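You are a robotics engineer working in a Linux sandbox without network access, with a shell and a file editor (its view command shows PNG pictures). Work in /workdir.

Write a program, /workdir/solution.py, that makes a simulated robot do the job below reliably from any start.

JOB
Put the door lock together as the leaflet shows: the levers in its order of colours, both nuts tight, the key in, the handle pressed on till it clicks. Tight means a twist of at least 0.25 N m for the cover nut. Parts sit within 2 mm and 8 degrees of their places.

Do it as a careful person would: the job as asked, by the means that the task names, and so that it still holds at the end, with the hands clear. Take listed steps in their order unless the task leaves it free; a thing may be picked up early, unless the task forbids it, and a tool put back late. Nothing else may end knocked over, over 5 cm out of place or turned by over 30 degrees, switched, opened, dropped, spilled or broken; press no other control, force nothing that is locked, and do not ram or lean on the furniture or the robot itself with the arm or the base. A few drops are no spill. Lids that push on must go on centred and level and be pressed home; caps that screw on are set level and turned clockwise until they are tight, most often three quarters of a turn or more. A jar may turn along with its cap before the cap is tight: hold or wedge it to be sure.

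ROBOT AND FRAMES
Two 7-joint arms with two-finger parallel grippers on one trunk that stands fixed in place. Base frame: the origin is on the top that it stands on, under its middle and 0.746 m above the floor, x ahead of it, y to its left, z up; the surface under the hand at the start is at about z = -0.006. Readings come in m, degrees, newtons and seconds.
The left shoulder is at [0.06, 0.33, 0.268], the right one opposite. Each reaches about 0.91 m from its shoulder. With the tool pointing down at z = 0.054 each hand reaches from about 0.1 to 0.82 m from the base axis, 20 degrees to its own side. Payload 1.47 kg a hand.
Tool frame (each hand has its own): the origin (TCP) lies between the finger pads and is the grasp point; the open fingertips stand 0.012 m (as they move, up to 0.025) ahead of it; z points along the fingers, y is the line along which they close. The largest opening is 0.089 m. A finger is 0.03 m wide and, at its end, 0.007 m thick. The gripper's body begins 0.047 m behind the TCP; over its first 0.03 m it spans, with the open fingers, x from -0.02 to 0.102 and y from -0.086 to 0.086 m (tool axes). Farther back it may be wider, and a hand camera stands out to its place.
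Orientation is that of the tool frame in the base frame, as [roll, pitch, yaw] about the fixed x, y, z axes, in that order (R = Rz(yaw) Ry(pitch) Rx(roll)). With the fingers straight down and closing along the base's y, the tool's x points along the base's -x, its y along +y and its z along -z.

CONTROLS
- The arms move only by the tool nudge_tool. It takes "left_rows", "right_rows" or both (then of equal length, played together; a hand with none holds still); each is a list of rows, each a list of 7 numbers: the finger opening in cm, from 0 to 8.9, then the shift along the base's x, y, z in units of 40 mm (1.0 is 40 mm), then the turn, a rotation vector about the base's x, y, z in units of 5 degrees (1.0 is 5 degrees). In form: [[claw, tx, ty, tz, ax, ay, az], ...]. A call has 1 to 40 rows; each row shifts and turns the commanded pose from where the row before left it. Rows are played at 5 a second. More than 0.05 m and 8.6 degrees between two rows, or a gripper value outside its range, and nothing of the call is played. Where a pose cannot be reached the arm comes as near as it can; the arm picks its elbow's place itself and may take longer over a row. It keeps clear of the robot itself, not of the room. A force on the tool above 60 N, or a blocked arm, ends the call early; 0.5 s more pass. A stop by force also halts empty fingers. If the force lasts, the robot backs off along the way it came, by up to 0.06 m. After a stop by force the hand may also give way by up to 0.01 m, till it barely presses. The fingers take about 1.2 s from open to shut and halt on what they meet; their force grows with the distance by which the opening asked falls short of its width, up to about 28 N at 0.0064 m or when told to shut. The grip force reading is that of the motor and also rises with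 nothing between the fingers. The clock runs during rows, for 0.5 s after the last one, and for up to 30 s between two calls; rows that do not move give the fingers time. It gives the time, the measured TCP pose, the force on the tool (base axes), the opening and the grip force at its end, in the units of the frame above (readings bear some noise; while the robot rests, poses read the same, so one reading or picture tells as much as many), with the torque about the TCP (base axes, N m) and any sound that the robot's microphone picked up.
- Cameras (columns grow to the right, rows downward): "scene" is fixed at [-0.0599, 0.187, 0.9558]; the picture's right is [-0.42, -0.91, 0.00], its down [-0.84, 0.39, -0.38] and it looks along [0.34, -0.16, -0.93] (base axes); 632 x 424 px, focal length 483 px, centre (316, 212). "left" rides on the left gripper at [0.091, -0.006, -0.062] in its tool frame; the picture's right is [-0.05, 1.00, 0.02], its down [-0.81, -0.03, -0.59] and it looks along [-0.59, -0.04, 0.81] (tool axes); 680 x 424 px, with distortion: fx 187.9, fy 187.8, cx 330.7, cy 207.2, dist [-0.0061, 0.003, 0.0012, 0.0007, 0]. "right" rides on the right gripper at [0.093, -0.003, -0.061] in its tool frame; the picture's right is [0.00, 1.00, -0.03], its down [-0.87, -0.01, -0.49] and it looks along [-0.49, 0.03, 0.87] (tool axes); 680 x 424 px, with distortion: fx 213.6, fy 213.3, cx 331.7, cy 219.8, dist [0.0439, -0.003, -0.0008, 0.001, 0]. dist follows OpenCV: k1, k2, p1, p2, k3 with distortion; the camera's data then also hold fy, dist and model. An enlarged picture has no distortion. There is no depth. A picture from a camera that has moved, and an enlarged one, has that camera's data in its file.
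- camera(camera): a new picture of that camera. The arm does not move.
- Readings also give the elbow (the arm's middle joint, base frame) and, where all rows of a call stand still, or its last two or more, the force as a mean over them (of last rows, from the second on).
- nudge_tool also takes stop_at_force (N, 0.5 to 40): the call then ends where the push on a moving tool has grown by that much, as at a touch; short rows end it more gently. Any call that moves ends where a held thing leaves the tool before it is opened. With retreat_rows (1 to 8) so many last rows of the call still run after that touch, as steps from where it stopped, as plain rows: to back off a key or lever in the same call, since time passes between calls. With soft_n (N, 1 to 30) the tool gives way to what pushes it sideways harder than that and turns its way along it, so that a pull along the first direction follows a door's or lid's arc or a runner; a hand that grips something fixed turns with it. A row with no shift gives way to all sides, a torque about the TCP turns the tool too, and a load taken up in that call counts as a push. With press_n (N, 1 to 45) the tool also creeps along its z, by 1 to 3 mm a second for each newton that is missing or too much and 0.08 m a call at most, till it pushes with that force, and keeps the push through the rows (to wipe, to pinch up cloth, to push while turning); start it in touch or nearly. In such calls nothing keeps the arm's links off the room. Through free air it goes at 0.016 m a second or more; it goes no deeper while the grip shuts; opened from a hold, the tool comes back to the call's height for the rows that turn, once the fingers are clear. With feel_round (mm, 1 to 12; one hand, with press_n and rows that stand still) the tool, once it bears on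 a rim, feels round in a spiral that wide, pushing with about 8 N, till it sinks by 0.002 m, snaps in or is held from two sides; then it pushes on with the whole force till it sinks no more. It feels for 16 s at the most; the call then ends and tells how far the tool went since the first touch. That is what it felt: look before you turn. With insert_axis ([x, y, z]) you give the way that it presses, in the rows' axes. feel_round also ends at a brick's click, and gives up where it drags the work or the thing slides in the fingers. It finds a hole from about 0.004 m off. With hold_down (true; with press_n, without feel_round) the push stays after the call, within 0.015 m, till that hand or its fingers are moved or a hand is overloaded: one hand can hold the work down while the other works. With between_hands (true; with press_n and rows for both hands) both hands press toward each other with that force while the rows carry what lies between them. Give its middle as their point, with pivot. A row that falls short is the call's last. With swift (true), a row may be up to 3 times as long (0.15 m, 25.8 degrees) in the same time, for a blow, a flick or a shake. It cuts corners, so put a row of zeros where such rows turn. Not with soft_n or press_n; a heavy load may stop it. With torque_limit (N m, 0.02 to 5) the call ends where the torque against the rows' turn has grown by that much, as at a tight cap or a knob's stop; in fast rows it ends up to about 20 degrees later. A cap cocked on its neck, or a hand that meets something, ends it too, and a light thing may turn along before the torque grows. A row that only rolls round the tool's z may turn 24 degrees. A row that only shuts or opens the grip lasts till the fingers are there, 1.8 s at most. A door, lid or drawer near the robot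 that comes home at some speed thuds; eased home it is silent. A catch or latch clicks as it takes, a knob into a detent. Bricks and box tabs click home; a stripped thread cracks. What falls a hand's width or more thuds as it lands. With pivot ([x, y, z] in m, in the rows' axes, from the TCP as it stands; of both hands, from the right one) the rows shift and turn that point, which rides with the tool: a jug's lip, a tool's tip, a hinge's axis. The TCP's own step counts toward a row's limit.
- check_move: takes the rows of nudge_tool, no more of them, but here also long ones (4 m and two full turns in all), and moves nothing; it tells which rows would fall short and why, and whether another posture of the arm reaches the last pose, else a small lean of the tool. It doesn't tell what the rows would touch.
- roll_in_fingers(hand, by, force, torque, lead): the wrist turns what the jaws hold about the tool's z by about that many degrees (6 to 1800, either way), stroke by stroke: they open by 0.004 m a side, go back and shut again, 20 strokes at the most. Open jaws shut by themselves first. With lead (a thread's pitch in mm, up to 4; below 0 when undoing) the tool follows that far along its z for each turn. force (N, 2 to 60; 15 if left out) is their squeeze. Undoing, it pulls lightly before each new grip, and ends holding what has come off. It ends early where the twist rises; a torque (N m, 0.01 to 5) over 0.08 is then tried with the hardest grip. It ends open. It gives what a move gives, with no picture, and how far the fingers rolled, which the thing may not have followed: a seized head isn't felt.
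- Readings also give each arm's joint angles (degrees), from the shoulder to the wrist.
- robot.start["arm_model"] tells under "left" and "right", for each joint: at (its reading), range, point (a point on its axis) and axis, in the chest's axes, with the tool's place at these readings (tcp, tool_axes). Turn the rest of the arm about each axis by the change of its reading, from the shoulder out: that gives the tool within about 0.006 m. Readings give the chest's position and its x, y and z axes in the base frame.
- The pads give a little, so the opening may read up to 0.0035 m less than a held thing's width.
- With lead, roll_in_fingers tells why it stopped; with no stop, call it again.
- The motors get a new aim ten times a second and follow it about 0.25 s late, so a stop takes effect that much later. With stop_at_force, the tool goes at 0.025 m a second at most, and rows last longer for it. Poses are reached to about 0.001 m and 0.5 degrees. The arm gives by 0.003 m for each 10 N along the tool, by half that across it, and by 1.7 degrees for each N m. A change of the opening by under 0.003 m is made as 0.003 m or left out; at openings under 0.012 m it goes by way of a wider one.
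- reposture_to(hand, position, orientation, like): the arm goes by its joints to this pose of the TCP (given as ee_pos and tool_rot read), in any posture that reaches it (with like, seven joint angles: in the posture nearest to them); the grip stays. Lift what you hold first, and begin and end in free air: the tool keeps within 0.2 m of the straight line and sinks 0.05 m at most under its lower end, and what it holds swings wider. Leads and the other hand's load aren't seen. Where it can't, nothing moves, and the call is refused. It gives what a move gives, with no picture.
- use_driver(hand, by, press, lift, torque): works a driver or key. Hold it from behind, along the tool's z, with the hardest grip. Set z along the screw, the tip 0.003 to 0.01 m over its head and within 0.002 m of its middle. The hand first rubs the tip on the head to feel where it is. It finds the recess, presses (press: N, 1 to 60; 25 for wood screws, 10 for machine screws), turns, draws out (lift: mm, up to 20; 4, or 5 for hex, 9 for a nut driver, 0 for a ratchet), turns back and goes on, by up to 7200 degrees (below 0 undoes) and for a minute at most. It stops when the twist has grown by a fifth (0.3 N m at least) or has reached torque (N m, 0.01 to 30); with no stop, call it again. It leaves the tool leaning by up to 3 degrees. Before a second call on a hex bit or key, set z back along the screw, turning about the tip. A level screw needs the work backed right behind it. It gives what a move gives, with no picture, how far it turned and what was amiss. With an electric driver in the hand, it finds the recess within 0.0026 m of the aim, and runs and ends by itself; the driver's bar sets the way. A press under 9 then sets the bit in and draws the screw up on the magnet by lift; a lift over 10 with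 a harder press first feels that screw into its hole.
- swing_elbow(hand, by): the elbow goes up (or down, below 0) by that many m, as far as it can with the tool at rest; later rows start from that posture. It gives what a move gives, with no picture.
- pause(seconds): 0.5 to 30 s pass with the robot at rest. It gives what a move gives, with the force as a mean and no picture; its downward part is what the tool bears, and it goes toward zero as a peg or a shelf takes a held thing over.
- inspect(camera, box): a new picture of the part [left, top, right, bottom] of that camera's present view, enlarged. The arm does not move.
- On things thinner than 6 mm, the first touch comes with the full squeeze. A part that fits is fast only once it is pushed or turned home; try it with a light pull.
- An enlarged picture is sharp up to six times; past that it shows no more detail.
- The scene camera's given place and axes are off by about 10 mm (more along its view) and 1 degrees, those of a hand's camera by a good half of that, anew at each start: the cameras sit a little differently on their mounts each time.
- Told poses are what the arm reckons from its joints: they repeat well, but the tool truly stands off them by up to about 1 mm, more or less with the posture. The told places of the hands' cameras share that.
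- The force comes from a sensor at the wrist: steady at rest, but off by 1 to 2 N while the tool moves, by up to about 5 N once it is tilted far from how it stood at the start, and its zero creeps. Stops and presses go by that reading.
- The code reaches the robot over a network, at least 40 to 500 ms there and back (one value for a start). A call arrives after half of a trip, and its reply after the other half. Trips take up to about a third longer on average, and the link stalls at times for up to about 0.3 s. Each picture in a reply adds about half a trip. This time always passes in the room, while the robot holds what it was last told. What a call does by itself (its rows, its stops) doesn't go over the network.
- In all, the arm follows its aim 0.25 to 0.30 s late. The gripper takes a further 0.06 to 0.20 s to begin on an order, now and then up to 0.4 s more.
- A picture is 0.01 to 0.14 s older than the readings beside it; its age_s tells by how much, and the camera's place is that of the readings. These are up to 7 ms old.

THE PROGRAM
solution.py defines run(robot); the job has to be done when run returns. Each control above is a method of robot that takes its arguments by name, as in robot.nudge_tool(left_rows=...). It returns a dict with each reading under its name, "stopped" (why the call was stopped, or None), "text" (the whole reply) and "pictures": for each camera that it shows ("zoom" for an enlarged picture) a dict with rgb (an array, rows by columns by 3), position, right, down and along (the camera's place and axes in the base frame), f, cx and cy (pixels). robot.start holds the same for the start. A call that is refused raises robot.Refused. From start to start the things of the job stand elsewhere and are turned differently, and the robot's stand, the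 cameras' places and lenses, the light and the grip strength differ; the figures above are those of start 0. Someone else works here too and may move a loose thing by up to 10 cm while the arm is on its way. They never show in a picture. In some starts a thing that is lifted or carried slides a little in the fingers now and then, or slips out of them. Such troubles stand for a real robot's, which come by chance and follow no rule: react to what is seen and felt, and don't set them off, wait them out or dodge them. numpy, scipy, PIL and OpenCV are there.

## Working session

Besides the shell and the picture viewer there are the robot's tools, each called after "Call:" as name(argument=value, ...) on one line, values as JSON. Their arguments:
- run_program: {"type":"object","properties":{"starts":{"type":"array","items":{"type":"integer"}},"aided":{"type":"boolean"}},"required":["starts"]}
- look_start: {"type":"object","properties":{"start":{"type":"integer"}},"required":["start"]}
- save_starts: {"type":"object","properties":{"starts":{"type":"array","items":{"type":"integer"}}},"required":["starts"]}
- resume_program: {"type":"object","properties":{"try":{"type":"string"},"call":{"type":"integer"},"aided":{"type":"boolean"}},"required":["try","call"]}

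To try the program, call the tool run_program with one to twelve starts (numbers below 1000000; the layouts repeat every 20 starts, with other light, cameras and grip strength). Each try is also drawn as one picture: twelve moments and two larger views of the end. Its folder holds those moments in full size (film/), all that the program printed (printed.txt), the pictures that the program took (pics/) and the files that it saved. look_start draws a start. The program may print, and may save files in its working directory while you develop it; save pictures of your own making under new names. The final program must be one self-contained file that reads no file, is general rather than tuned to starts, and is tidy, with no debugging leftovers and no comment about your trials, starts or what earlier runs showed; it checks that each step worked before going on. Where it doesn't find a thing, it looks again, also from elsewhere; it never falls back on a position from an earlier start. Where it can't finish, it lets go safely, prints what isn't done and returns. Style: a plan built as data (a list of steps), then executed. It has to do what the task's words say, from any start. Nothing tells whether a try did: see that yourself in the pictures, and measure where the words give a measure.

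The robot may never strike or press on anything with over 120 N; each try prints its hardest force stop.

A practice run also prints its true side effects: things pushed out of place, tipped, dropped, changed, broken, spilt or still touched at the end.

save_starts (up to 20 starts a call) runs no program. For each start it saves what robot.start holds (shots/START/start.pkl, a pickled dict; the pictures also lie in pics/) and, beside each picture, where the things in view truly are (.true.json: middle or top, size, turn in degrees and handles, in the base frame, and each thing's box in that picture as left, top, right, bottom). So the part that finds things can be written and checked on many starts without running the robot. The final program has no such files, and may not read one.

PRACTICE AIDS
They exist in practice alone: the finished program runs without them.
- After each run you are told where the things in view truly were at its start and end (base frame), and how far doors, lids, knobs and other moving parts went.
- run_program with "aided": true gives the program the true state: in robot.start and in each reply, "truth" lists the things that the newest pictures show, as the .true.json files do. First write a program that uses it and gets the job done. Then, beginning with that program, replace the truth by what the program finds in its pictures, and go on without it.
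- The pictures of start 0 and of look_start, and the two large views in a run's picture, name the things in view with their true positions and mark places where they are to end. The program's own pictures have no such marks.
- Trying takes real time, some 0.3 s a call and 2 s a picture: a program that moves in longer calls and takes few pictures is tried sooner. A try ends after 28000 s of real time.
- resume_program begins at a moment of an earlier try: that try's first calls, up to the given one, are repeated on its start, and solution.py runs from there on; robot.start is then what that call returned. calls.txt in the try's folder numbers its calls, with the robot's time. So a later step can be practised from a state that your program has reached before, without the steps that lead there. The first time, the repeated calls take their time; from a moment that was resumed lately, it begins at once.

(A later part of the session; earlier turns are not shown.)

```bash
cd /workdir && cat src/30* src/35*
```

```text
# ---------------------------------------------------------------- drawings of things

EDGE_SPACING = 1.0


@dataclass
class Shape:
    """Edges are rows of point, tangent, the two face normals, rounding radius and weight.

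    Solids are upright prisms (frame, outline segments, bottom, top) that hide what lies behind them.
    """
    edges: np.ndarray = field(default_factory=lambda: np.zeros((0, 14)))
    solids: tuple = ()

    def __add__(self, other):
        return Shape(np.vstack([self.edges, other.edges]), self.solids + other.solids)

    def moved(self, T):
        size = norm(T[:3, 0])
        e = self.edges.copy()
        e[:, :3] = apply(T, e[:, :3])
        e[:, 3:12] = (e[:, 3:12].reshape(-1, 3) @ T[:3, :3].T / size).reshape(-1, 9)
        e[:, 12] *= size
        return Shape(e, tuple((T @ frame, *rest) for frame, *rest in self.solids))

    def scaled(self, size):
        return self.moved(np.diag([size, size, size, 1.0]))

    def weighted(self, weight):
        return Shape(self.edges * np.r_[np.ones(13), weight] if weight else self.edges[:0], self.solids)

    def sample(self, count):
        return self.edges[np.linspace(0, len(self.edges) - 1, count).astype(int), :3]

    def surface(self):
        """Points on the edges and round the bars."""
        p, t, r = self.edges[:, :3], self.edges[:, 3:6], self.edges[:, 12:13]
        u = unit(np.cross(t, (0.01, 0.02, 1)))
        bars = r[:, 0] > 2
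        rings = [p + r * (c * u + s * np.cross(t, u)) for c, s in disc(1, n=8)]
        return np.vstack([p + r * unit(self.edges[:, 6:9] + self.edges[:, 9:12])] + [ring[bars][::3] for ring in rings])

    def hides(self, points, eye, skip=0.5):
        """Which points have a solid between them and the eye, not counting the first `skip` mm."""
        hidden = np.zeros(len(points), bool)
        start = (skip / norm(eye - points))[:, None]
        for frame, segments, bottom, top in self.solids:
            p = apply(inv(frame), points)
            d = apply(inv(frame), eye) - p + 1e-9
            corners = np.c_[[segments.min((0, 1)), segments.max((0, 1))], [bottom, top]]
            spans = np.sort((corners[:, None] - p) / d, axis=0)
            near = ~hidden & (np.maximum(spans[0].max(1), start[:, 0]) <= np.minimum(spans[1].min(1), 1))
            p, d, t0 = p[near], d[near], start[near]
            a, e = segments[:, 0], segments[:, 1] - segments[:, 0]
            wx, wy = a[:, 0] - p[:, :1], a[:, 1] - p[:, 1:2]
            det = d[:, :1] * e[:, 1] - d[:, 1:2] * e[:, 0] + 1e-12
            t, u = (wx * e[:, 1] - wy * e[:, 0]) / det, (wx * d[:, 1:2] - wy * d[:, :1]) / det
            crosses = (u >= 0) & (u < 1)
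            enter, leave = np.maximum(spans[0][near, 2:], t0), spans[1][near, 2:]
            hidden[near] = (crosses & (t > enter) & (t < leave)).any(1) | ((crosses & (t > enter)).sum(1) % 2 == 1)
        return hidden

    def outline(self, eye):
        """Points, tangents and weights of the edges that show from the eye."""
        e = self.edges
        p, t, a, b, r = e[:, :3], e[:, 3:6], e[:, 6:9], e[:, 9:12], e[:, 12]
        view = unit(eye - p)
        faces = ((a * view).sum(1) > 0).astype(int) + ((b * view).sum(1) > 0)
        faces[(faces == 2) & (r > 5)] = 0
        faces[norm(a) == 0] = 1
        out = unit(np.cross(t, view))
        out[(out * (a + b)).sum(1) < 0] *= -1
        p = p + r[:, None] * np.where(faces[:, None] == 2, unit(a + b), out)
        weight = e[:, 13] * np.where((faces == 2) & (r > 0.2), 0.35, 1) * norm(np.cross(t, view))
        keep = np.flatnonzero(faces)
        keep = keep[~self.hides(p[keep], eye, 0.5 + 2.5 * np.minimum(r[keep], 1))]
        return p[keep], t[keep], weight[keep]


def edge_rows(points, tangent, a, b, radius=0.0, weight=1.0):
    columns = [np.broadcast_to(c, np.shape(points)) for c in (points, tangent, a, b)]
    return Shape(np.c_[np.hstack(columns), np.tile([radius, weight], (len(points), 1))])


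def line(start, end, a, b, radius=0.0, spacing=EDGE_SPACING):
    """A straight edge between two faces with the normals a and b; a long one counts less for its length."""
    start, end, a, b = (np.asarray(v, float) for v in (start, end, a, b))
    n = max(int(norm(end - start) / spacing - 0.437), 1)
    points = np.linspace(start, end, n + 2)[1:-1] - radius * (a + b) / (1 + a @ b)
    return edge_rows(points, unit(end - start), a, b, radius, min(1, (20 / n) ** 0.6))


def rod(start, end, radius):
    """The two flanks of a round bar."""
    return line(start, end, (0, 0, 0), (0, 0, 0), radius) + line(end, start, (0, 0, 0), (0, 0, 0), radius)


def tube(path, radius):
    """The two flanks of a bent bar."""
    tangent = unit(np.gradient(path, axis=0))
    return edge_rows(path, tangent, 0, 0, radius) + edge_rows(path, -tangent, 0, 0, radius)


def disc(radius, x=0.0, y=0.0, n=20):
    a = np.linspace(0, 2 * np.pi, n, endpoint=False)
    return np.c_[x + radius * np.cos(a), y + radius * np.sin(a)]


def rectangle(x0, x1, y0, y1):
    return [(x0, y0), (x1, y0), (x1, y1), (x0, y1)]


def rounded(x0, x1, y0, y1, radius):
    arcs = disc(radius, n=12)[(3 * np.arange(2, 6)[:, None] + np.arange(4)) % 12]
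    return (np.array(rectangle(x0 + radius, x1 - radius, y0 + radius, y1 - radius))[:, None] + arcs).reshape(-1, 2)


def solid(loops, bottom, top):
    segments = np.vstack([np.stack([loop, np.roll(loop, -1, 0)], 1) for loop in loops])
    return Shape(solids=((np.eye(4), segments.astype(float), bottom, top),))


def prism(outline, bottom, top, holes=(), radius=0.0, skip=()):
    """An upright prism; loops run anticlockwise, and the sides numbered in `skip` get no edges."""
    loops = [np.array(outline, float)] + [np.array(hole, float)[::-1] for hole in holes]
    shape, side = solid(loops, bottom, top), itertools.count()
    for loop in loops:
        ahead = np.roll(loop, -1, 0)
        normals = np.c_[unit(ahead - loop)[:, ::-1] * (1, -1), np.zeros(len(loop))]
        for p, q, before, normal in zip(loop, ahead, np.roll(normals, 1, 0), normals):
            if next(side) in skip:
                continue
            shape += line((*p, top), (*q, top), normal, (0, 0, 1), radius)
            shape += line((*p, bottom), (*q, bottom), normal, (0, 0, -1), radius).weighted(0.6)
            if np.cross(before, normal)[2] > 0.6:
                shape += line((*p, bottom), (*p, top), before, normal, radius)
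    return shape


def box(x0, x1, y0, y1, bottom, top, radius=0.0):
    return prism(rectangle(x0, x1, y0, y1), bottom, top, radius=radius)


def marking(outline, z, spacing=EDGE_SPACING):
    up = (0, 0, 1)
    return sum((line((*p, z), (*q, z), up, up, 0, spacing) for p, q in zip(outline, np.roll(outline, -1, 0))), Shape())


def turned(profile, x=0.0, y=0.0):
    """A round body; the profile (radius, height) runs up its outside, then inward and down its bore."""
    profile = np.array(profile, float)
    steps = unit(np.diff(np.vstack([profile[0] - (1, 0), profile, profile[-1] - (1, 0)]), axis=0))
    shape = Shape()
    for k, (r, z) in enumerate(profile):
        ring = np.c_[disc(1, n=int(4.37 * r) + 16), np.zeros(int(4.37 * r) + 16)]
        a, b = (ring * s[1] - (0, 0, s[0]) for s in steps[k:k + 2])
        shape += edge_rows(ring * r + (0, 0, z), np.cross((0, 0, 1), ring), a, b, weight=1 if k else 0.6)
    bore = [disc(profile[-1, 0] * 1.02)] if profile[-1, 1] < profile[:, 1].max() else []
    for (r0, z0), (r1, z1) in itertools.pairwise(profile):
        if z1 > z0:
            shape += solid([disc(min(r0, r1))] + bore, z0, z1)
            if r0 == r1:
                shape += rod((0, 0, z0), (0, 0, z1), r0)
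    return shape.moved(pose(x, y))
# ---------------------------------------------------------------- the hand and the lock's parts, at nominal size

FLOOR, RIM, LID = 2.73, 24.57, 27.5
HUB, PIVOT, KEYWAY = (-50.23, 7.74), (-9.57, -11.64), (17.5, -34.3)
STUDS = (-17.32, 23.23), (55.32, -37.83)
STUMP = (-21.23, 0.0)
LEVER_THICKNESS = 2.75
THREAD, PITCH = 6.3, 1.0
STAND_TOP, HANDLE_TOP = 20.7, 53.4
LEAFLET_SLOPE = rotation(0, 60)
LEAFLET_LABELS = (103.6, 240.3), (173.9, 240.3), (-178.6, 147.9), (-108.4, 147.9)


def fingertip(gap):
    """How far the fingertips stand ahead of the tool's origin at this opening."""
    return np.sqrt(55 ** 2 - (gap / 2 - 8.935) ** 2) - 30.04


def draw_fingers(gap):
    finger = (prism(rounded(1.4, 38.8, -14.6, 14.6, 2.85), 0, 2.05)
              + prism(rounded(0, 40, -15.85, 15.85, 4), 2.05, 7, skip=range(4, 11))
              + solid([rectangle(17, 50, -11, 11)], 7, 12.7) + solid([rectangle(37, 80, -19, 19)], 2, 24))
    finger = finger.moved(pose(0, gap / 2, fingertip(gap), 90) @ rotation(1, 90))
    return finger + finger.moved(pose(yaw=180))


def hand_boxes(gap):
    """Low and high corners of the boxes that enclose the hand's half on the side of positive y."""
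    tip, y = fingertip(gap), gap / 2
    wedge = [[(-16, y, tip - 50), (16, y + 7.7 + 0.45 * up, tip - up)] for up in range(0, 36, 3)]
    return np.array(wedge + [[(-20, y, tip - 50), (20, y + 24, tip - 34)], [(-20, 0, -80), (20, y + 42, tip - 50)],
                             [(-20, 0, -100), (102, 45, -47)]])


def draw_case():
    walls = [(-72.5, -50.3), (69.94, -50.3), (69.94, -47.6), (-69.8, -47.6), (-69.8, 47.6), (69.94, 47.6),
             (69.94, 50.3), (-72.5, 50.3)]
    shape = box(-72.5, 72.5, -50.3, 50.3, 0, FLOOR) + prism(walls, FLOOR, RIM, skip=(1, 5))
    for *outline, top in ((69.94, 72.5, -50.3, -26.98, RIM), (69.94, 72.5, 3.61, 19.53, RIM),
                          (69.94, 72.5, 42.46, 50.3, RIM), (-5.43, 3.92, 31.2, 35.0, 12.12),
                          (-5.43, 3.92, 42.37, 46.3, 12.12), (22.95, 27.04, 19.54, 32.58, 20.62),
                          (30.16, 53.25, 16.7, 19.9, 12.47), (30.16, 53.25, 32.5, 34.9, 12.47),
                          (30.16, 53.25, 19.9, 32.5, 8.42)):
        shape += box(*outline, FLOOR, top, 0.33)
    shape += turned([(12.79, FLOOR), (12.79, 8.32), (10.77, 8.32), (9.63, 7.11), (9.63, FLOOR)], *HUB)
    shape += turned([(6.76, FLOOR), (6.76, 6.87), (5.29, 6.87), (3.33, 5.05), (3.33, FLOOR)], *KEYWAY)
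    shape += turned([(2.92, FLOOR), (2.92, 22.39), (1.75, 24.44)], *PIVOT)
    shape += turned([(1.92, FLOOR), (1.92, 15.16), (0.97, 17.12)], -42.51, 30.02)
    for stud in STUDS:
        shape += turned([(4.26, FLOOR), (4.26, RIM), (2.93, RIM), (2.93, 37.78), (1.95, 39.45)], *stud)
    return shape


def draw_latch():
    head = [(0, -10.25), (6.76, -10.25), (6.76, -13.24), (12.47, -13.24), (12.47, -10.25), (18.06, -10.25),
            (29.63, 8.0), (29.63, 10.25), (12.47, 10.25), (12.47, 13.24), (6.76, 13.24), (6.76, 10.25), (0, 10.25)]
    return (prism(head, 0, 18.8, radius=0.4) + box(-117.6, 0, 5.04, 10.25, 0, 7.5, 0.3)
            + box(-117.6, -112.35, -5.6, 5.04, 0, 12.3, 0.3))


def draw_dead_bolt():
    tail = [(-72.5, -9.61), (-44.68, -9.61), (-41.74, -5.82), (-28.03, -5.82), (-25.16, -11.53), (0, -11.53),
            (0, 11.51), (-72.5, 11.51)]
    return (box(0, 33.5, -14.56, 14.56, 0, 19.1, 1.2) + prism(tail, 0, 3.45, [rectangle(-65.42, -47.76, -3.5, 3.5)])
            + turned([(2.25, 3.45), (2.25, 16.5), (1.17, 19.55)], *STUMP))


def draw_follower():
    return (turned([(9.16, 0), (9.16, 23.68), (8.23, 24.75)]) + marking(rectangle(-4.15, 4.15, -4.15, 4.15), 24.75)
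            + box(-3.78, 3.78, 8.5, 25.1, 6.2, 12.45, 1.0).weighted(2))


def draw_spring():
    turns = np.linspace(0, 10, 420)
    x = np.interp(turns, (0, 1.2, 8.8, 10), (-12.85, -11.73, 11.73, 12.85))
    coil = tube(np.c_[x, 4.8 * np.cos(2 * np.pi * turns), 4.8 * np.sin(2 * np.pi * turns)], 0.85)
    return coil + solid([disc(4.0)], -12, 12).moved(rotation(1, 90))


def draw_lever():
    """The belly and the gate differ from lever to lever, and are left out."""
    outline = [(-7.6, -6.7), (-2.8, -11.5), (13.53, -12.45), (20.25, -9.5), (34, -9.5), (40.8, -12.45),
               (51.2, -12.45), (53.15, 0), (51.2, 12.45), (-2.8, 11.5), (-7.6, 6.7)]
    holes = [rectangle(27, 33.5, -5.2, 4.45), rectangle(37.2, 44.7, -3.45, 3.45), disc(3.7, n=12)]
    return (prism(outline, 0, LEVER_THICKNESS, holes, skip=(2, 3, 4, 12, 18))
            + marking(rectangle(7.28, 24.7, -8.53, 10.85), LEVER_THICKNESS).weighted(0.5))


def draw_spacer():
    return turned([(7.78, 0.37), (7.78, 5.23), (7.41, 5.6), (3.83, 5.6), (3.24, 5.0), (3.24, 0.59)])


def draw_cover():
    x, y = KEYWAY
    keyhole = [*disc(3.77, x, y, 12)[np.r_[10:12, 0:9]], (x - 2.16, -45.8), (x + 2.16, -45.8)]
    holes = [disc(10.0, *HUB, 36), keyhole] + [disc(3.5, *stud, 14) for stud in STUDS]
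    return (prism(rectangle(-72.5, 72.5, -50.3, 50.3), 0, LID - RIM, holes)
            + box(-8.63, 24.0, -13.38, 1.75, LID - RIM, 12.1, 0.6))


def draw_nut():
    return turned([(11.45, 7.8), (11.45, 18.2), (11.2, 19.0), (3.78, 19.0), (3.15, 18.4), (3.15, 7.8)])


def draw_key():
    bow = prism(disc(12.13, n=60), -2.3, 2.3, radius=1.1).moved(pose(z=61.2) @ rotation(1, 90))
    return bow + rod((0, 0, 0), (0, 0, 48), 2.86) + solid([disc(2.8)], 0, 48) + box(-1.5, 1.5, -11.25, -2, 5, 17.5, 0.3)


def draw_spindle():
    return box(-3.84, 3.84, -3.84, 3.84, 0, 56.7, 0.7)


def draw_rose():
    return turned([(20.3, 0), (20.3, 6.11), (18.85, 7.82), (6.89, 7.82), (5.89, 6.82), (5.89, 1.0)])


def draw_handle():
    radius, height, curve, length = 8.9, 44.5, 11.0, 107.3
    angles = np.linspace(0, np.pi / 2, 19)
    outward = np.c_[np.cos(angles), 0 * angles, np.sin(angles)]
    path = curve * outward + (-curve, 0, height - curve)
    bend = tube(path, radius)
    for a in np.radians(np.arange(-60, 61, 6)):
        normals, ring = np.cos(a) * outward + (0, np.sin(a), 0), np.sin(a) * outward - (0, np.cos(a), 0)
        bend += edge_rows(path[1:], ring[1:], normals[:-1], normals[1:], radius)
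    bar = (rod((0, 0, curve), (0, 0, length), radius) + solid([disc(8.7)], curve, length)
           + turned([(radius, length - 0.1), (radius, length)]))
    neck = (turned([(9.2, 0), (9.2, 20)]) + rod((0, 0, 20), (0, 0, height - curve), radius)
            + solid([disc(8.7)], 0, height - curve / 2))
    return neck + bend + bar.moved(pose(z=height) @ rotation(1, -90))


def draw_stand():
    sockets = [rectangle(-73.2, -62, -23.9, -12.7), rectangle(-18.5, -11, -30.6, -13.8)]
    return (prism(rectangle(-91.8, 91.8, -40.4, 51.8), 0, STAND_TOP, sockets)
            + box(34, 62.7, -28.3, -24.7, STAND_TOP, 23.7) + box(34, 62.7, -11.9, -8.3, STAND_TOP, 23.7)
            + box(-32.75, -23.3, 24, 44.3, STAND_TOP, 56.3))


def draw_leaflet():
    """The sheet, its grid of panels, and the finished lock in its last panel."""
    frames = [rectangle(-220, 220, 3.6, 320.4), rectangle(122.1, 197.9, 25.7, 80)]
    frames += [rectangle(-211.4, 211.4, 12.1, 288.2), rectangle(-211.4, 211.4, 104.3, 196.4)]
    frames += [rectangle(-141, -70.5, 12.1, 288.2), rectangle(0, 141, 104.3, 288.2), rectangle(70.5, 211.4, 12.1, 288.2)]
    return sum((marking(frame, 0, 3.0) for frame in frames), Shape()).moved(LEAFLET_SLOPE)
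```

```bash
cd /workdir && cat src/40* src/45* src/50*
```

```text
# ---------------------------------------------------------------- measuring in pictures

@dataclass
class View:
    """An undistorted picture, its camera, the shapes that may hide things in it, and the pose of its hand."""
    rgb: np.ndarray
    camera: np.ndarray
    focal: float
    centre: np.ndarray
    screens: Shape
    tool: np.ndarray

    def __post_init__(self):
        self.tone = cv2.GaussianBlur(np.log(self.rgb.astype(np.float32) + 40), (0, 0), 0.7)
        self.station = tuple(np.rint(self.camera[:3, 3] / 10))

    def project(self, points):
        c = apply(inv(self.camera), points)
        return c[..., :2] / np.maximum(c[..., 2:], 1.0) * self.focal + self.centre

    def contains(self, uv, border=3):
        return np.all((uv > border) & (uv < np.array(self.rgb.shape[1::-1]) - 1 - border), axis=-1)

    def merit(self, points):
        """How well each point shows: best from straight above, zero where hidden."""
        uv, eye = self.project(points), self.camera[:3, 3]
        merit = unit(eye - points)[:, 2] * self.contains(uv, 8)
        merit[merit > 0] *= ~self.screens.hides(points[merit > 0], eye)
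        return merit

    def colours(self, points):
        """The colours of those points that show."""
        uv = self.project(points)
        uv = np.rint(uv[self.contains(uv) & ~self.screens.hides(points, self.camera[:3, 3])]).astype(int)
        return self.rgb[uv[:, 1], uv[:, 0]].astype(float)


@dataclass
class Probes:
    """Lines across a shape's edges, with the offsets and strengths of the picture's edges along each."""
    points: np.ndarray
    normals: np.ndarray
    weights: np.ndarray
    pixel: np.ndarray
    offsets: np.ndarray
    strengths: np.ndarray

    def nearest(self, shift, spread):
        """The most likely offset for each probe when it has moved by `shift`, and the belief in it."""
        belief = self.strengths * np.exp(-0.5 * ((self.offsets - shift[:, None]) / spread[:, None]) ** 2)
        best = np.arange(len(belief)), belief.argmax(1)
        return self.offsets[best], belief[best]


def probe(shape, T, view, reach, limit=900):
    """Finds the picture's edges within `reach` of those of the shape at pose T."""
    eye = apply(inv(T), view.camera[:3, 3])
    edges = shape.edges[view.contains(view.project(apply(T, shape.edges[:, :3])), -60)]
    stride = len(edges) // (2 * limit) + 1
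    p, t, w = Shape(edges[::stride], shape.solids).outline(eye)
    world = apply(T, p)
    keep = view.contains(view.project(world), 5) & ~view.screens.hides(world, view.camera[:3, 3], 1.0)
    p, t, w = p[keep], t[keep], w[keep] * stride
    if not len(p):
        return p, p, w, w, np.zeros((0, 5)), np.zeros((0, 5))
    m = unit(np.cross(t, eye - p))
    uv, ahead, aside = (view.project(apply(T, p + d)) for d in (0, 0.1 * t, 0.1 * m))
    along = unit(ahead - uv)
    across = along[:, ::-1] * (1, -1)
    rate = ((aside - uv) * across).sum(1) * 10
    across, pixel = across * np.sign(rate)[:, None], 1 / np.abs(rate)
    n = int(np.clip(reach / np.median(pixel), 3, 60)) + 3
    steps = np.arange(-n, n + 1)
    grid = uv[:, None] + steps[:, None] * across[:, None]
    strips = [cv2.remap(view.tone, (grid + k * along[:, None]).astype(np.float32), None, cv2.INTER_LINEAR,
                        borderMode=cv2.BORDER_REPLICATE) for k in (-2, 0, 2)]
    mean = sum(strips) / 3
    slope = norm(mean[:, 2:] - mean[:, :-2]) / 2
    skew = norm(strips[2] - strips[0])[:, 2:-2] / 4
    left, mid, right = slope[:, :-2], slope[:, 1:-1], slope[:, 2:]
    peak = (mid > left) & (mid >= right)
    strength = peak * mid ** 2 / (mid ** 2 + 0.016 ** 2 + (2.5 * skew) ** 2) * (0.85 + 0.15 * np.tanh(mid / 0.1))
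    offset = steps[2:-2] + peak * 0.5 * (left - right) / np.minimum(left - 2 * mid + right, -1e-9)
    best = np.arange(len(p))[:, None], np.argsort(-strength, axis=1)[:, :5]
    return p, m, w, pixel, offset[best] * pixel[:, None], strength[best]


def probe_all(shape, T, views, reach):
    return Probes(*map(np.concatenate, zip(*(probe(shape, T, view, reach) for view in views))))


@dataclass
class Fit:
    """A measured pose, the share of the shape's edges that the pictures bear out, and how much of it shows."""
    pose: np.ndarray
    score: float = 0.0
    seen: float = 0.0
    size: float = 1.0


def best_start(probes, J, reach, slack):
    """The shift and turn, on a coarse grid, that brings most probes onto an edge."""
    pick = slice(None, None, len(J) // 250 + 1)
    w, J = probes.weights[pick], J[pick] * slack
    gain, axes = np.linalg.eigh(J.T @ (J * w[:, None]) / w.sum())
    gain, axes = np.sqrt(np.maximum(gain[-3:], 1e-9)), axes[:, -3:]
    step = max(reach / 9, 0.2)
    spans = [np.arange(-n, n + 1) * step / g for g in gain for n in [int(min(0.7 * reach, 2.5 * g) / step)]]
    grid = np.stack(np.meshgrid(*spans), -1).reshape(-1, 3) @ axes.T
    bins = np.arange(-60, 61) * step / 3
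    table = (probes.strengths[pick, :, None] * np.exp(-0.5 * ((probes.offsets[pick, :, None] - bins) / step) ** 2))
    index = np.clip(np.rint(grid @ J.T * 3 / step).astype(int) + 60, 0, 120)
    score = table.max(1)[np.arange(len(J)), index] @ w / w.sum() - 0.004 * norm(grid) ** 2
    return grid[score.argmax()] * slack, step


def fit(shape, guess, views, slack, reach=3.0, stretch=1e-6):
    """Lays a shape's edges onto the pictures' edges.

    `slack` tells how far the guess may be off along and about the shape's axes, `stretch` how far its size.
    """
    slack = np.r_[slack, stretch]
    total = np.zeros(7)
    for stage, span in enumerate((reach, max(reach / 3, 1.0), 0.8)):
        probes = probe_all(shape.scaled(1 + total[6]), guess @ twist(total), views, span)
        if len(probes.points) < 12:
            return Fit(guess)
        p, m = probes.points, probes.normals
        J = np.c_[m, np.radians(np.cross(p, m)), (p * m).sum(1)]
        x, coarse = best_start(probes, J, reach, slack) if stage == 0 else (np.zeros(7), span / 3)
        fine = 0.1 + 0.5 * probes.pixel
        for blur in np.geomspace(1.5 * coarse, 0.03, 8):
            offset, belief = probes.nearest(J @ x, fine + blur)
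            w = belief * probes.weights / (fine + blur) ** 2 / 8
            x = np.linalg.solve(J.T @ (J * w[:, None]) + np.diag(slack ** -2), J.T @ (w * offset) - total / slack ** 2)
        total += x
    belief = probes.nearest(J @ x, 1.6 * fine)[1]
    return Fit(guess @ twist(total), belief @ probes.weights / probes.weights.sum(), probes.weights.sum(), 1 + total[6])
# ---------------------------------------------------------------- searching pictures for a shape

class Chart:
    """Pictures redrawn as seen from straight above, at any height, to search for things that lie level."""
    DIRECTIONS = 12

    def __init__(self, views, low, high, cell=1.25):
        self.views, self.low, self.cell, self.pitch = views, np.array(low[:2], float), cell, 2.4 * cell
        self.cells = ((np.array(high[:2]) - self.low) / self.cell).astype(int)
        self.layers = {}

    def picture(self, z):
        """The plane at height z, two pixels a cell, each from the view that sees it best, and that view's number."""
        size, step = tuple(2 * self.cells), self.cell / 2
        x, y = (np.linspace(a, a + n * self.cell, n // 4) for a, n in zip(self.low, self.cells))
        points = np.stack([*np.meshgrid(x, y), np.full((len(y), len(x)), z)], -1).reshape(-1, 3)
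        merit = np.array([view.merit(points) for view in self.views])
        source = np.where(merit.max(0) > 0, merit.argmax(0), 255).astype(np.uint8).reshape(len(y), -1)
        source = cv2.resize(source, size, interpolation=cv2.INTER_NEAREST)
        plane = np.array([[step, 0, self.low[0] - step / 2], [0, step, self.low[1] - step / 2], [0, 0, z], [0, 0, 1]])
        tone = np.zeros((*source.shape, 3), np.float32)
        for k, view in enumerate(self.views):
            lens = np.array([[view.focal, 0, view.centre[0], 0], [0, view.focal, view.centre[1], 0], [0, 0, 1, 0]])
            blur = max(0.5 * step * view.focal / abs(view.camera[2, 3] - z), 0.1)
            warped = cv2.warpPerspective(cv2.GaussianBlur(view.tone, (0, 0), blur), lens @ inv(view.camera) @ plane,
                                         size, flags=cv2.INTER_LINEAR | cv2.WARP_INVERSE_MAP,
                                         borderMode=cv2.BORDER_REPLICATE)
            cv2.copyTo(warped, np.uint8(source == k), tone)
        return tone, source

    def layer(self, level):
        """For each direction, how surely an edge that runs that way lies at each cell."""
        if level not in self.layers:
            tone, source = self.picture(level * self.pitch)
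            gx, gy = (cv2.Sobel(tone, -1, k, 1 - k, scale=1 / 8) for k in (1, 0))
            c, s = (cv2.blur(v @ np.ones(3, np.float32), (3, 3)) for v in (gy * gy - gx * gx, -2 * gx * gy))
            power = np.hypot(c, s) + 1e-12
            strength = power / (power + 0.016 ** 2 + 0.15 * cv2.dilate(power, np.ones((5, 5))))
            strength[cv2.morphologyEx(source, cv2.MORPH_GRADIENT, np.ones((5, 5))) > 0] = 0
            maps = []
            for a in np.arange(self.DIRECTIONS, dtype=np.float32) * np.float32(2 * np.pi / self.DIRECTIONS):
                aligned = np.clip(2.5 * (c * np.cos(a) + s * np.sin(a)) / power - 1.4, 0, 1)
                fine = cv2.dilate(np.uint8(255 * strength * aligned), np.ones((3, 3)))
                maps.append(cv2.resize(fine, tuple(self.cells), interpolation=cv2.INTER_AREA))
            self.layers[level] = np.uint8(np.clip(maps - 0.5 * np.mean(maps, axis=0, dtype=np.float32), 0, 255))
        return self.layers[level]

    def search(self, shape, z, yaws, count, allowed=None):
        """The likeliest poses of a shape at height z, within a range of yaws, whose middle is at an allowed place."""
        span = yaws[1] - yaws[0]
        p, t, w = shape.outline(np.array([0.0, 0.0, 1e5]))
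        pick = np.searchsorted(np.cumsum(w), (np.arange(90) + 0.5) * w.sum() / 90)
        middle = np.r_[(p.min(0) + p.max(0))[:2] / 2, 0]
        p, t = p[pick] - middle, t[pick]
        reach = int(norm(p[:, :2]).max() / self.cell) + 2
        levels = np.rint((p[:, 2] + z) / self.pitch).astype(int)
        layers = {k: np.pad(self.layer(k), ((0, 0), (reach, reach), (reach, reach))) for k in set(levels)}
        nx, ny = self.cells
        best, best_yaw = np.zeros((ny, nx), np.uint16), np.zeros((ny, nx), np.float32)
        for yaw in np.linspace(*yaws, int(np.radians(span) * reach / 1.6) + 1, endpoint=False):
            shifts = np.rint(apply(pose(yaw=yaw), p)[:, :2] / self.cell).astype(int) + reach
            ways = np.rint((np.degrees(np.arctan2(t[:, 1], t[:, 0])) + yaw) * self.DIRECTIONS / 180).astype(int)
            score = np.zeros_like(best)
            for (i, j), level, way in zip(shifts, levels, ways % self.DIRECTIONS):
                score += layers[level][way, j:j + ny, i:i + nx]
            best_yaw[score > best] = yaw
            np.maximum(best, score, out=best)
        if allowed:
            spots = self.low + self.cell * np.mgrid[:nx:4, :ny:4].T
            best *= cv2.resize(np.uint8(allowed(np.insert(spots, 2, z, axis=-1))), (nx, ny))
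        found = []
        for _ in range(count):
            j, i = np.unravel_index(best.argmax(), best.shape)
            spot = pose(*(self.low + self.cell * np.array([i, j])), z, best_yaw[j, i])
            found += [spot @ pose(yaw=flip) @ pose(*-middle) for flip in (0, 180) if flip < span or not flip]
            cv2.circle(best, (int(i), int(j)), 7, 0, -1)
        return found

    def candidates(self, shape, z, yaws=(0, 360), count=6, allowed=None, height_slack=0.7, stretch=1e-6):
        """Searches for a shape, and rates each find by the pictures from the two places that see it best."""
        stations = [list(group) for _, group in itertools.groupby(self.views, lambda view: view.station)]
        slack, found = (2, 2, height_slack, 0.1, 0.1, 4), []
        for guess in self.search(shape, z, yaws, count, allowed):
            points = apply(guess, shape.sample(30))
            merit = np.array([np.max([view.merit(points) for view in views], axis=0).mean() for views in stations])
            best = np.argsort(-merit)[:2]
            fits = [fit(shape, guess, stations[k], slack, 2.4 * self.cell, stretch) for k in best]
            found.append(replace(fits[0], score=np.average([f.score for f in fits], weights=merit[best] ** 3 + 1e-9)))
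        return sorted(found, key=lambda f: -f.score)
# ---------------------------------------------------------------- room for the arms

CLUTTER = 85.0
HOVER = 100.0
UNSEEN_LEAFLET = pose(430, 0, 0, -90) @ LEAFLET_SLOPE, (-900, 0, -300), (900, 330, 0)
HOME = {"left": np.array([5.0, -20, 0, 70, 0, 130, 0]), "right": np.array([-40.0, -35, 20, 80, 0, 135, 0])}
PARKED = {hand: arm_spheres(other, HOME[other])[:2] for hand, other in (HANDS, HANDS[::-1])}


def box_distance(points, low, high):
    """Distance from an upright box, negative inside it."""
    beyond = np.maximum(np.subtract(low, points), np.subtract(points, high))
    return norm(np.maximum(beyond, 0)) + np.minimum(beyond.max(-1), 0)


def sphere_gap(centres, radii, others, other_radii, axis=(-1, -2)):
    """The least gap between two sets of spheres; with axis -1, for each of the first set."""
    squares = ((centres ** 2).sum(-1)[..., None] + (others ** 2).sum(-1)[..., None, :]
               - 2 * centres @ np.swapaxes(others, -1, -2))
    return (np.sqrt(np.maximum(squares, 0)) - radii[:, None] - other_radii).min(axis)


def joint_path(*stations):
    return np.vstack([np.linspace(a, b, int(np.abs(b - a).max() / 5) + 3) for a, b in itertools.pairwise(stations)])


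@dataclass
class Room:
    """What the arms keep clear of. Walls are taken to stand just beyond what has been seen of the table."""
    table: float = -5.0
    right: float = -440.0
    back: float = 660.0
    blocks: dict = field(default_factory=lambda: {"leaflet": UNSEEN_LEAFLET})

    def distance(self, points):
        pole = norm(points[..., :2] - (-40, 0)) - np.where(points[..., 2] < 110, 65, 45)
        gaps = [points[..., 1] - self.right, self.back - points[..., 0], pole]
        return np.min(gaps + [box_distance(apply(inv(T), points), *ends) for T, *ends in self.blocks.values()], axis=0)

    def clearance(self, hand, q, load=None):
        """How near an arm comes to the room or the robot. A load, as points on the tool, also clears the clutter."""
        centres, radii, links = arm_spheres(hand, q)
        arm, near, far = (links > 0) & (links < 7), links < 2, links > 4
        gaps = [(self.distance(centres) - radii)[..., (links > 0) & (links < 8)].min(-1),
                (centres[..., arm, 2] - radii[arm]).min(-1) - self.table - CLUTTER,
                sphere_gap(centres[..., far, :], radii[far], centres[..., near, :], radii[near]),
                sphere_gap(centres, radii, *PARKED[hand])]
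        if load is not None:
            tool = link_poses(hand, q)[-1]
            points = load @ np.swapaxes(tool[..., :3, :3], -1, -2) + tool[..., None, :3, 3]
            gaps += [self.distance(points).min(-1), 4 * (points[..., 2].min(-1) - self.table - CLUTTER),
                     sphere_gap(points, np.zeros(len(load)), centres[..., near, :], radii[near])]
        return np.min(gaps, axis=0)

    def strain(self, hand, q):
        """How awkward each posture is; infinite where it would touch something."""
        gap = self.clearance(hand, q)
        spare = np.c_[np.minimum(q - JOINT_LOW, JOINT_HIGH - q), q[:, 3] - 23]
        cost = (q[:, 2] ** 2 + q[:, 4] ** 2) / 80 ** 2 + 5 * np.exp(-spare / 12).sum(1) + 8 * np.exp(-gap / 20)
        return np.where(gap > 5, cost, np.inf)

    def best_posture(self, hand, high, low=None):
        """The strain and joint angles at tool pose `high`, from which the tool can go straight on to `low`."""
        q = postures(hand, high)
        below = q if low is None else postures(hand, low)
        if not len(q) or not len(below):
            return np.inf, None
        jump = np.abs(q[:, None] - below)[..., [0, 2, 4, 6]].max(-1)
        cost = (self.strain(hand, q) + (self.strain(hand, below) + (jump / 25) ** 4).min(1)) / 2
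        return cost.min(), q[cost.argmin()]


def route(room, hand, start, goal, load, other=None):
    """Postures that lead from start to goal, each reached by turning all joints evenly, or None."""
    def gaps(q):
        gap = room.clearance(hand, q, load)
        return gap if other is None else np.minimum(gap, sphere_gap(*arm_spheres(hand, q)[:2], *other))

    def free(a, b):
        path = joint_path(a, b)
        trail = link_poses(hand, path)[-1][:, :3, 3]
        chord = np.linspace(trail[0], trail[-1], 20)
        if norm(trail[:, None] - chord).min(1).max() > 170 or trail[:, 2].min() < chord[:, 2].min() - 40:
            return False
        gap = gaps(path)
        gone = np.arange(len(gap)) - 2
        return np.all(gap >= np.minimum(15, np.minimum(gap[0] + gone, gap[-1] + gone[::-1])))

    if other is not None and sphere_gap(*arm_spheres(hand, goal)[:2], *other) < 0:
        return None
    if free(start, goal):
        return [goal]
    lifts = np.array([(0, -up, 0, -out, 0, up + out, 0) for up, out in ((6, 0), (3, 10), (15, 0), (10, 20), (25, -10))])
    lifted = (np.linspace(start, goal, 5)[:, None] + lifts).reshape(-1, 7)
    scatter = np.random.default_rng(0).normal(size=(24, *lifted.shape)) * np.linspace(5, 40, 24)[:, None, None]
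    vias = np.vstack([lifted, np.r_[start[:6], goal[6]], np.r_[goal[:6], start[6]], *(lifted + scatter)])
    trees = [[start]], [[goal]]
    for via in vias[gaps(vias) > 15]:
        nearest = [sorted(tree, key=lambda way: 40 * len(way) + norm(way[-1] - via))[:3] for tree in trees]
        out, back = ways = [next((way + [via] for way in some if free(way[-1], via)), None) for some in nearest]
        if out and back:
            return out[1:] + back[-2::-1]
        for tree, way in zip(trees, ways):
            tree += [way] if way else []
    return None
```

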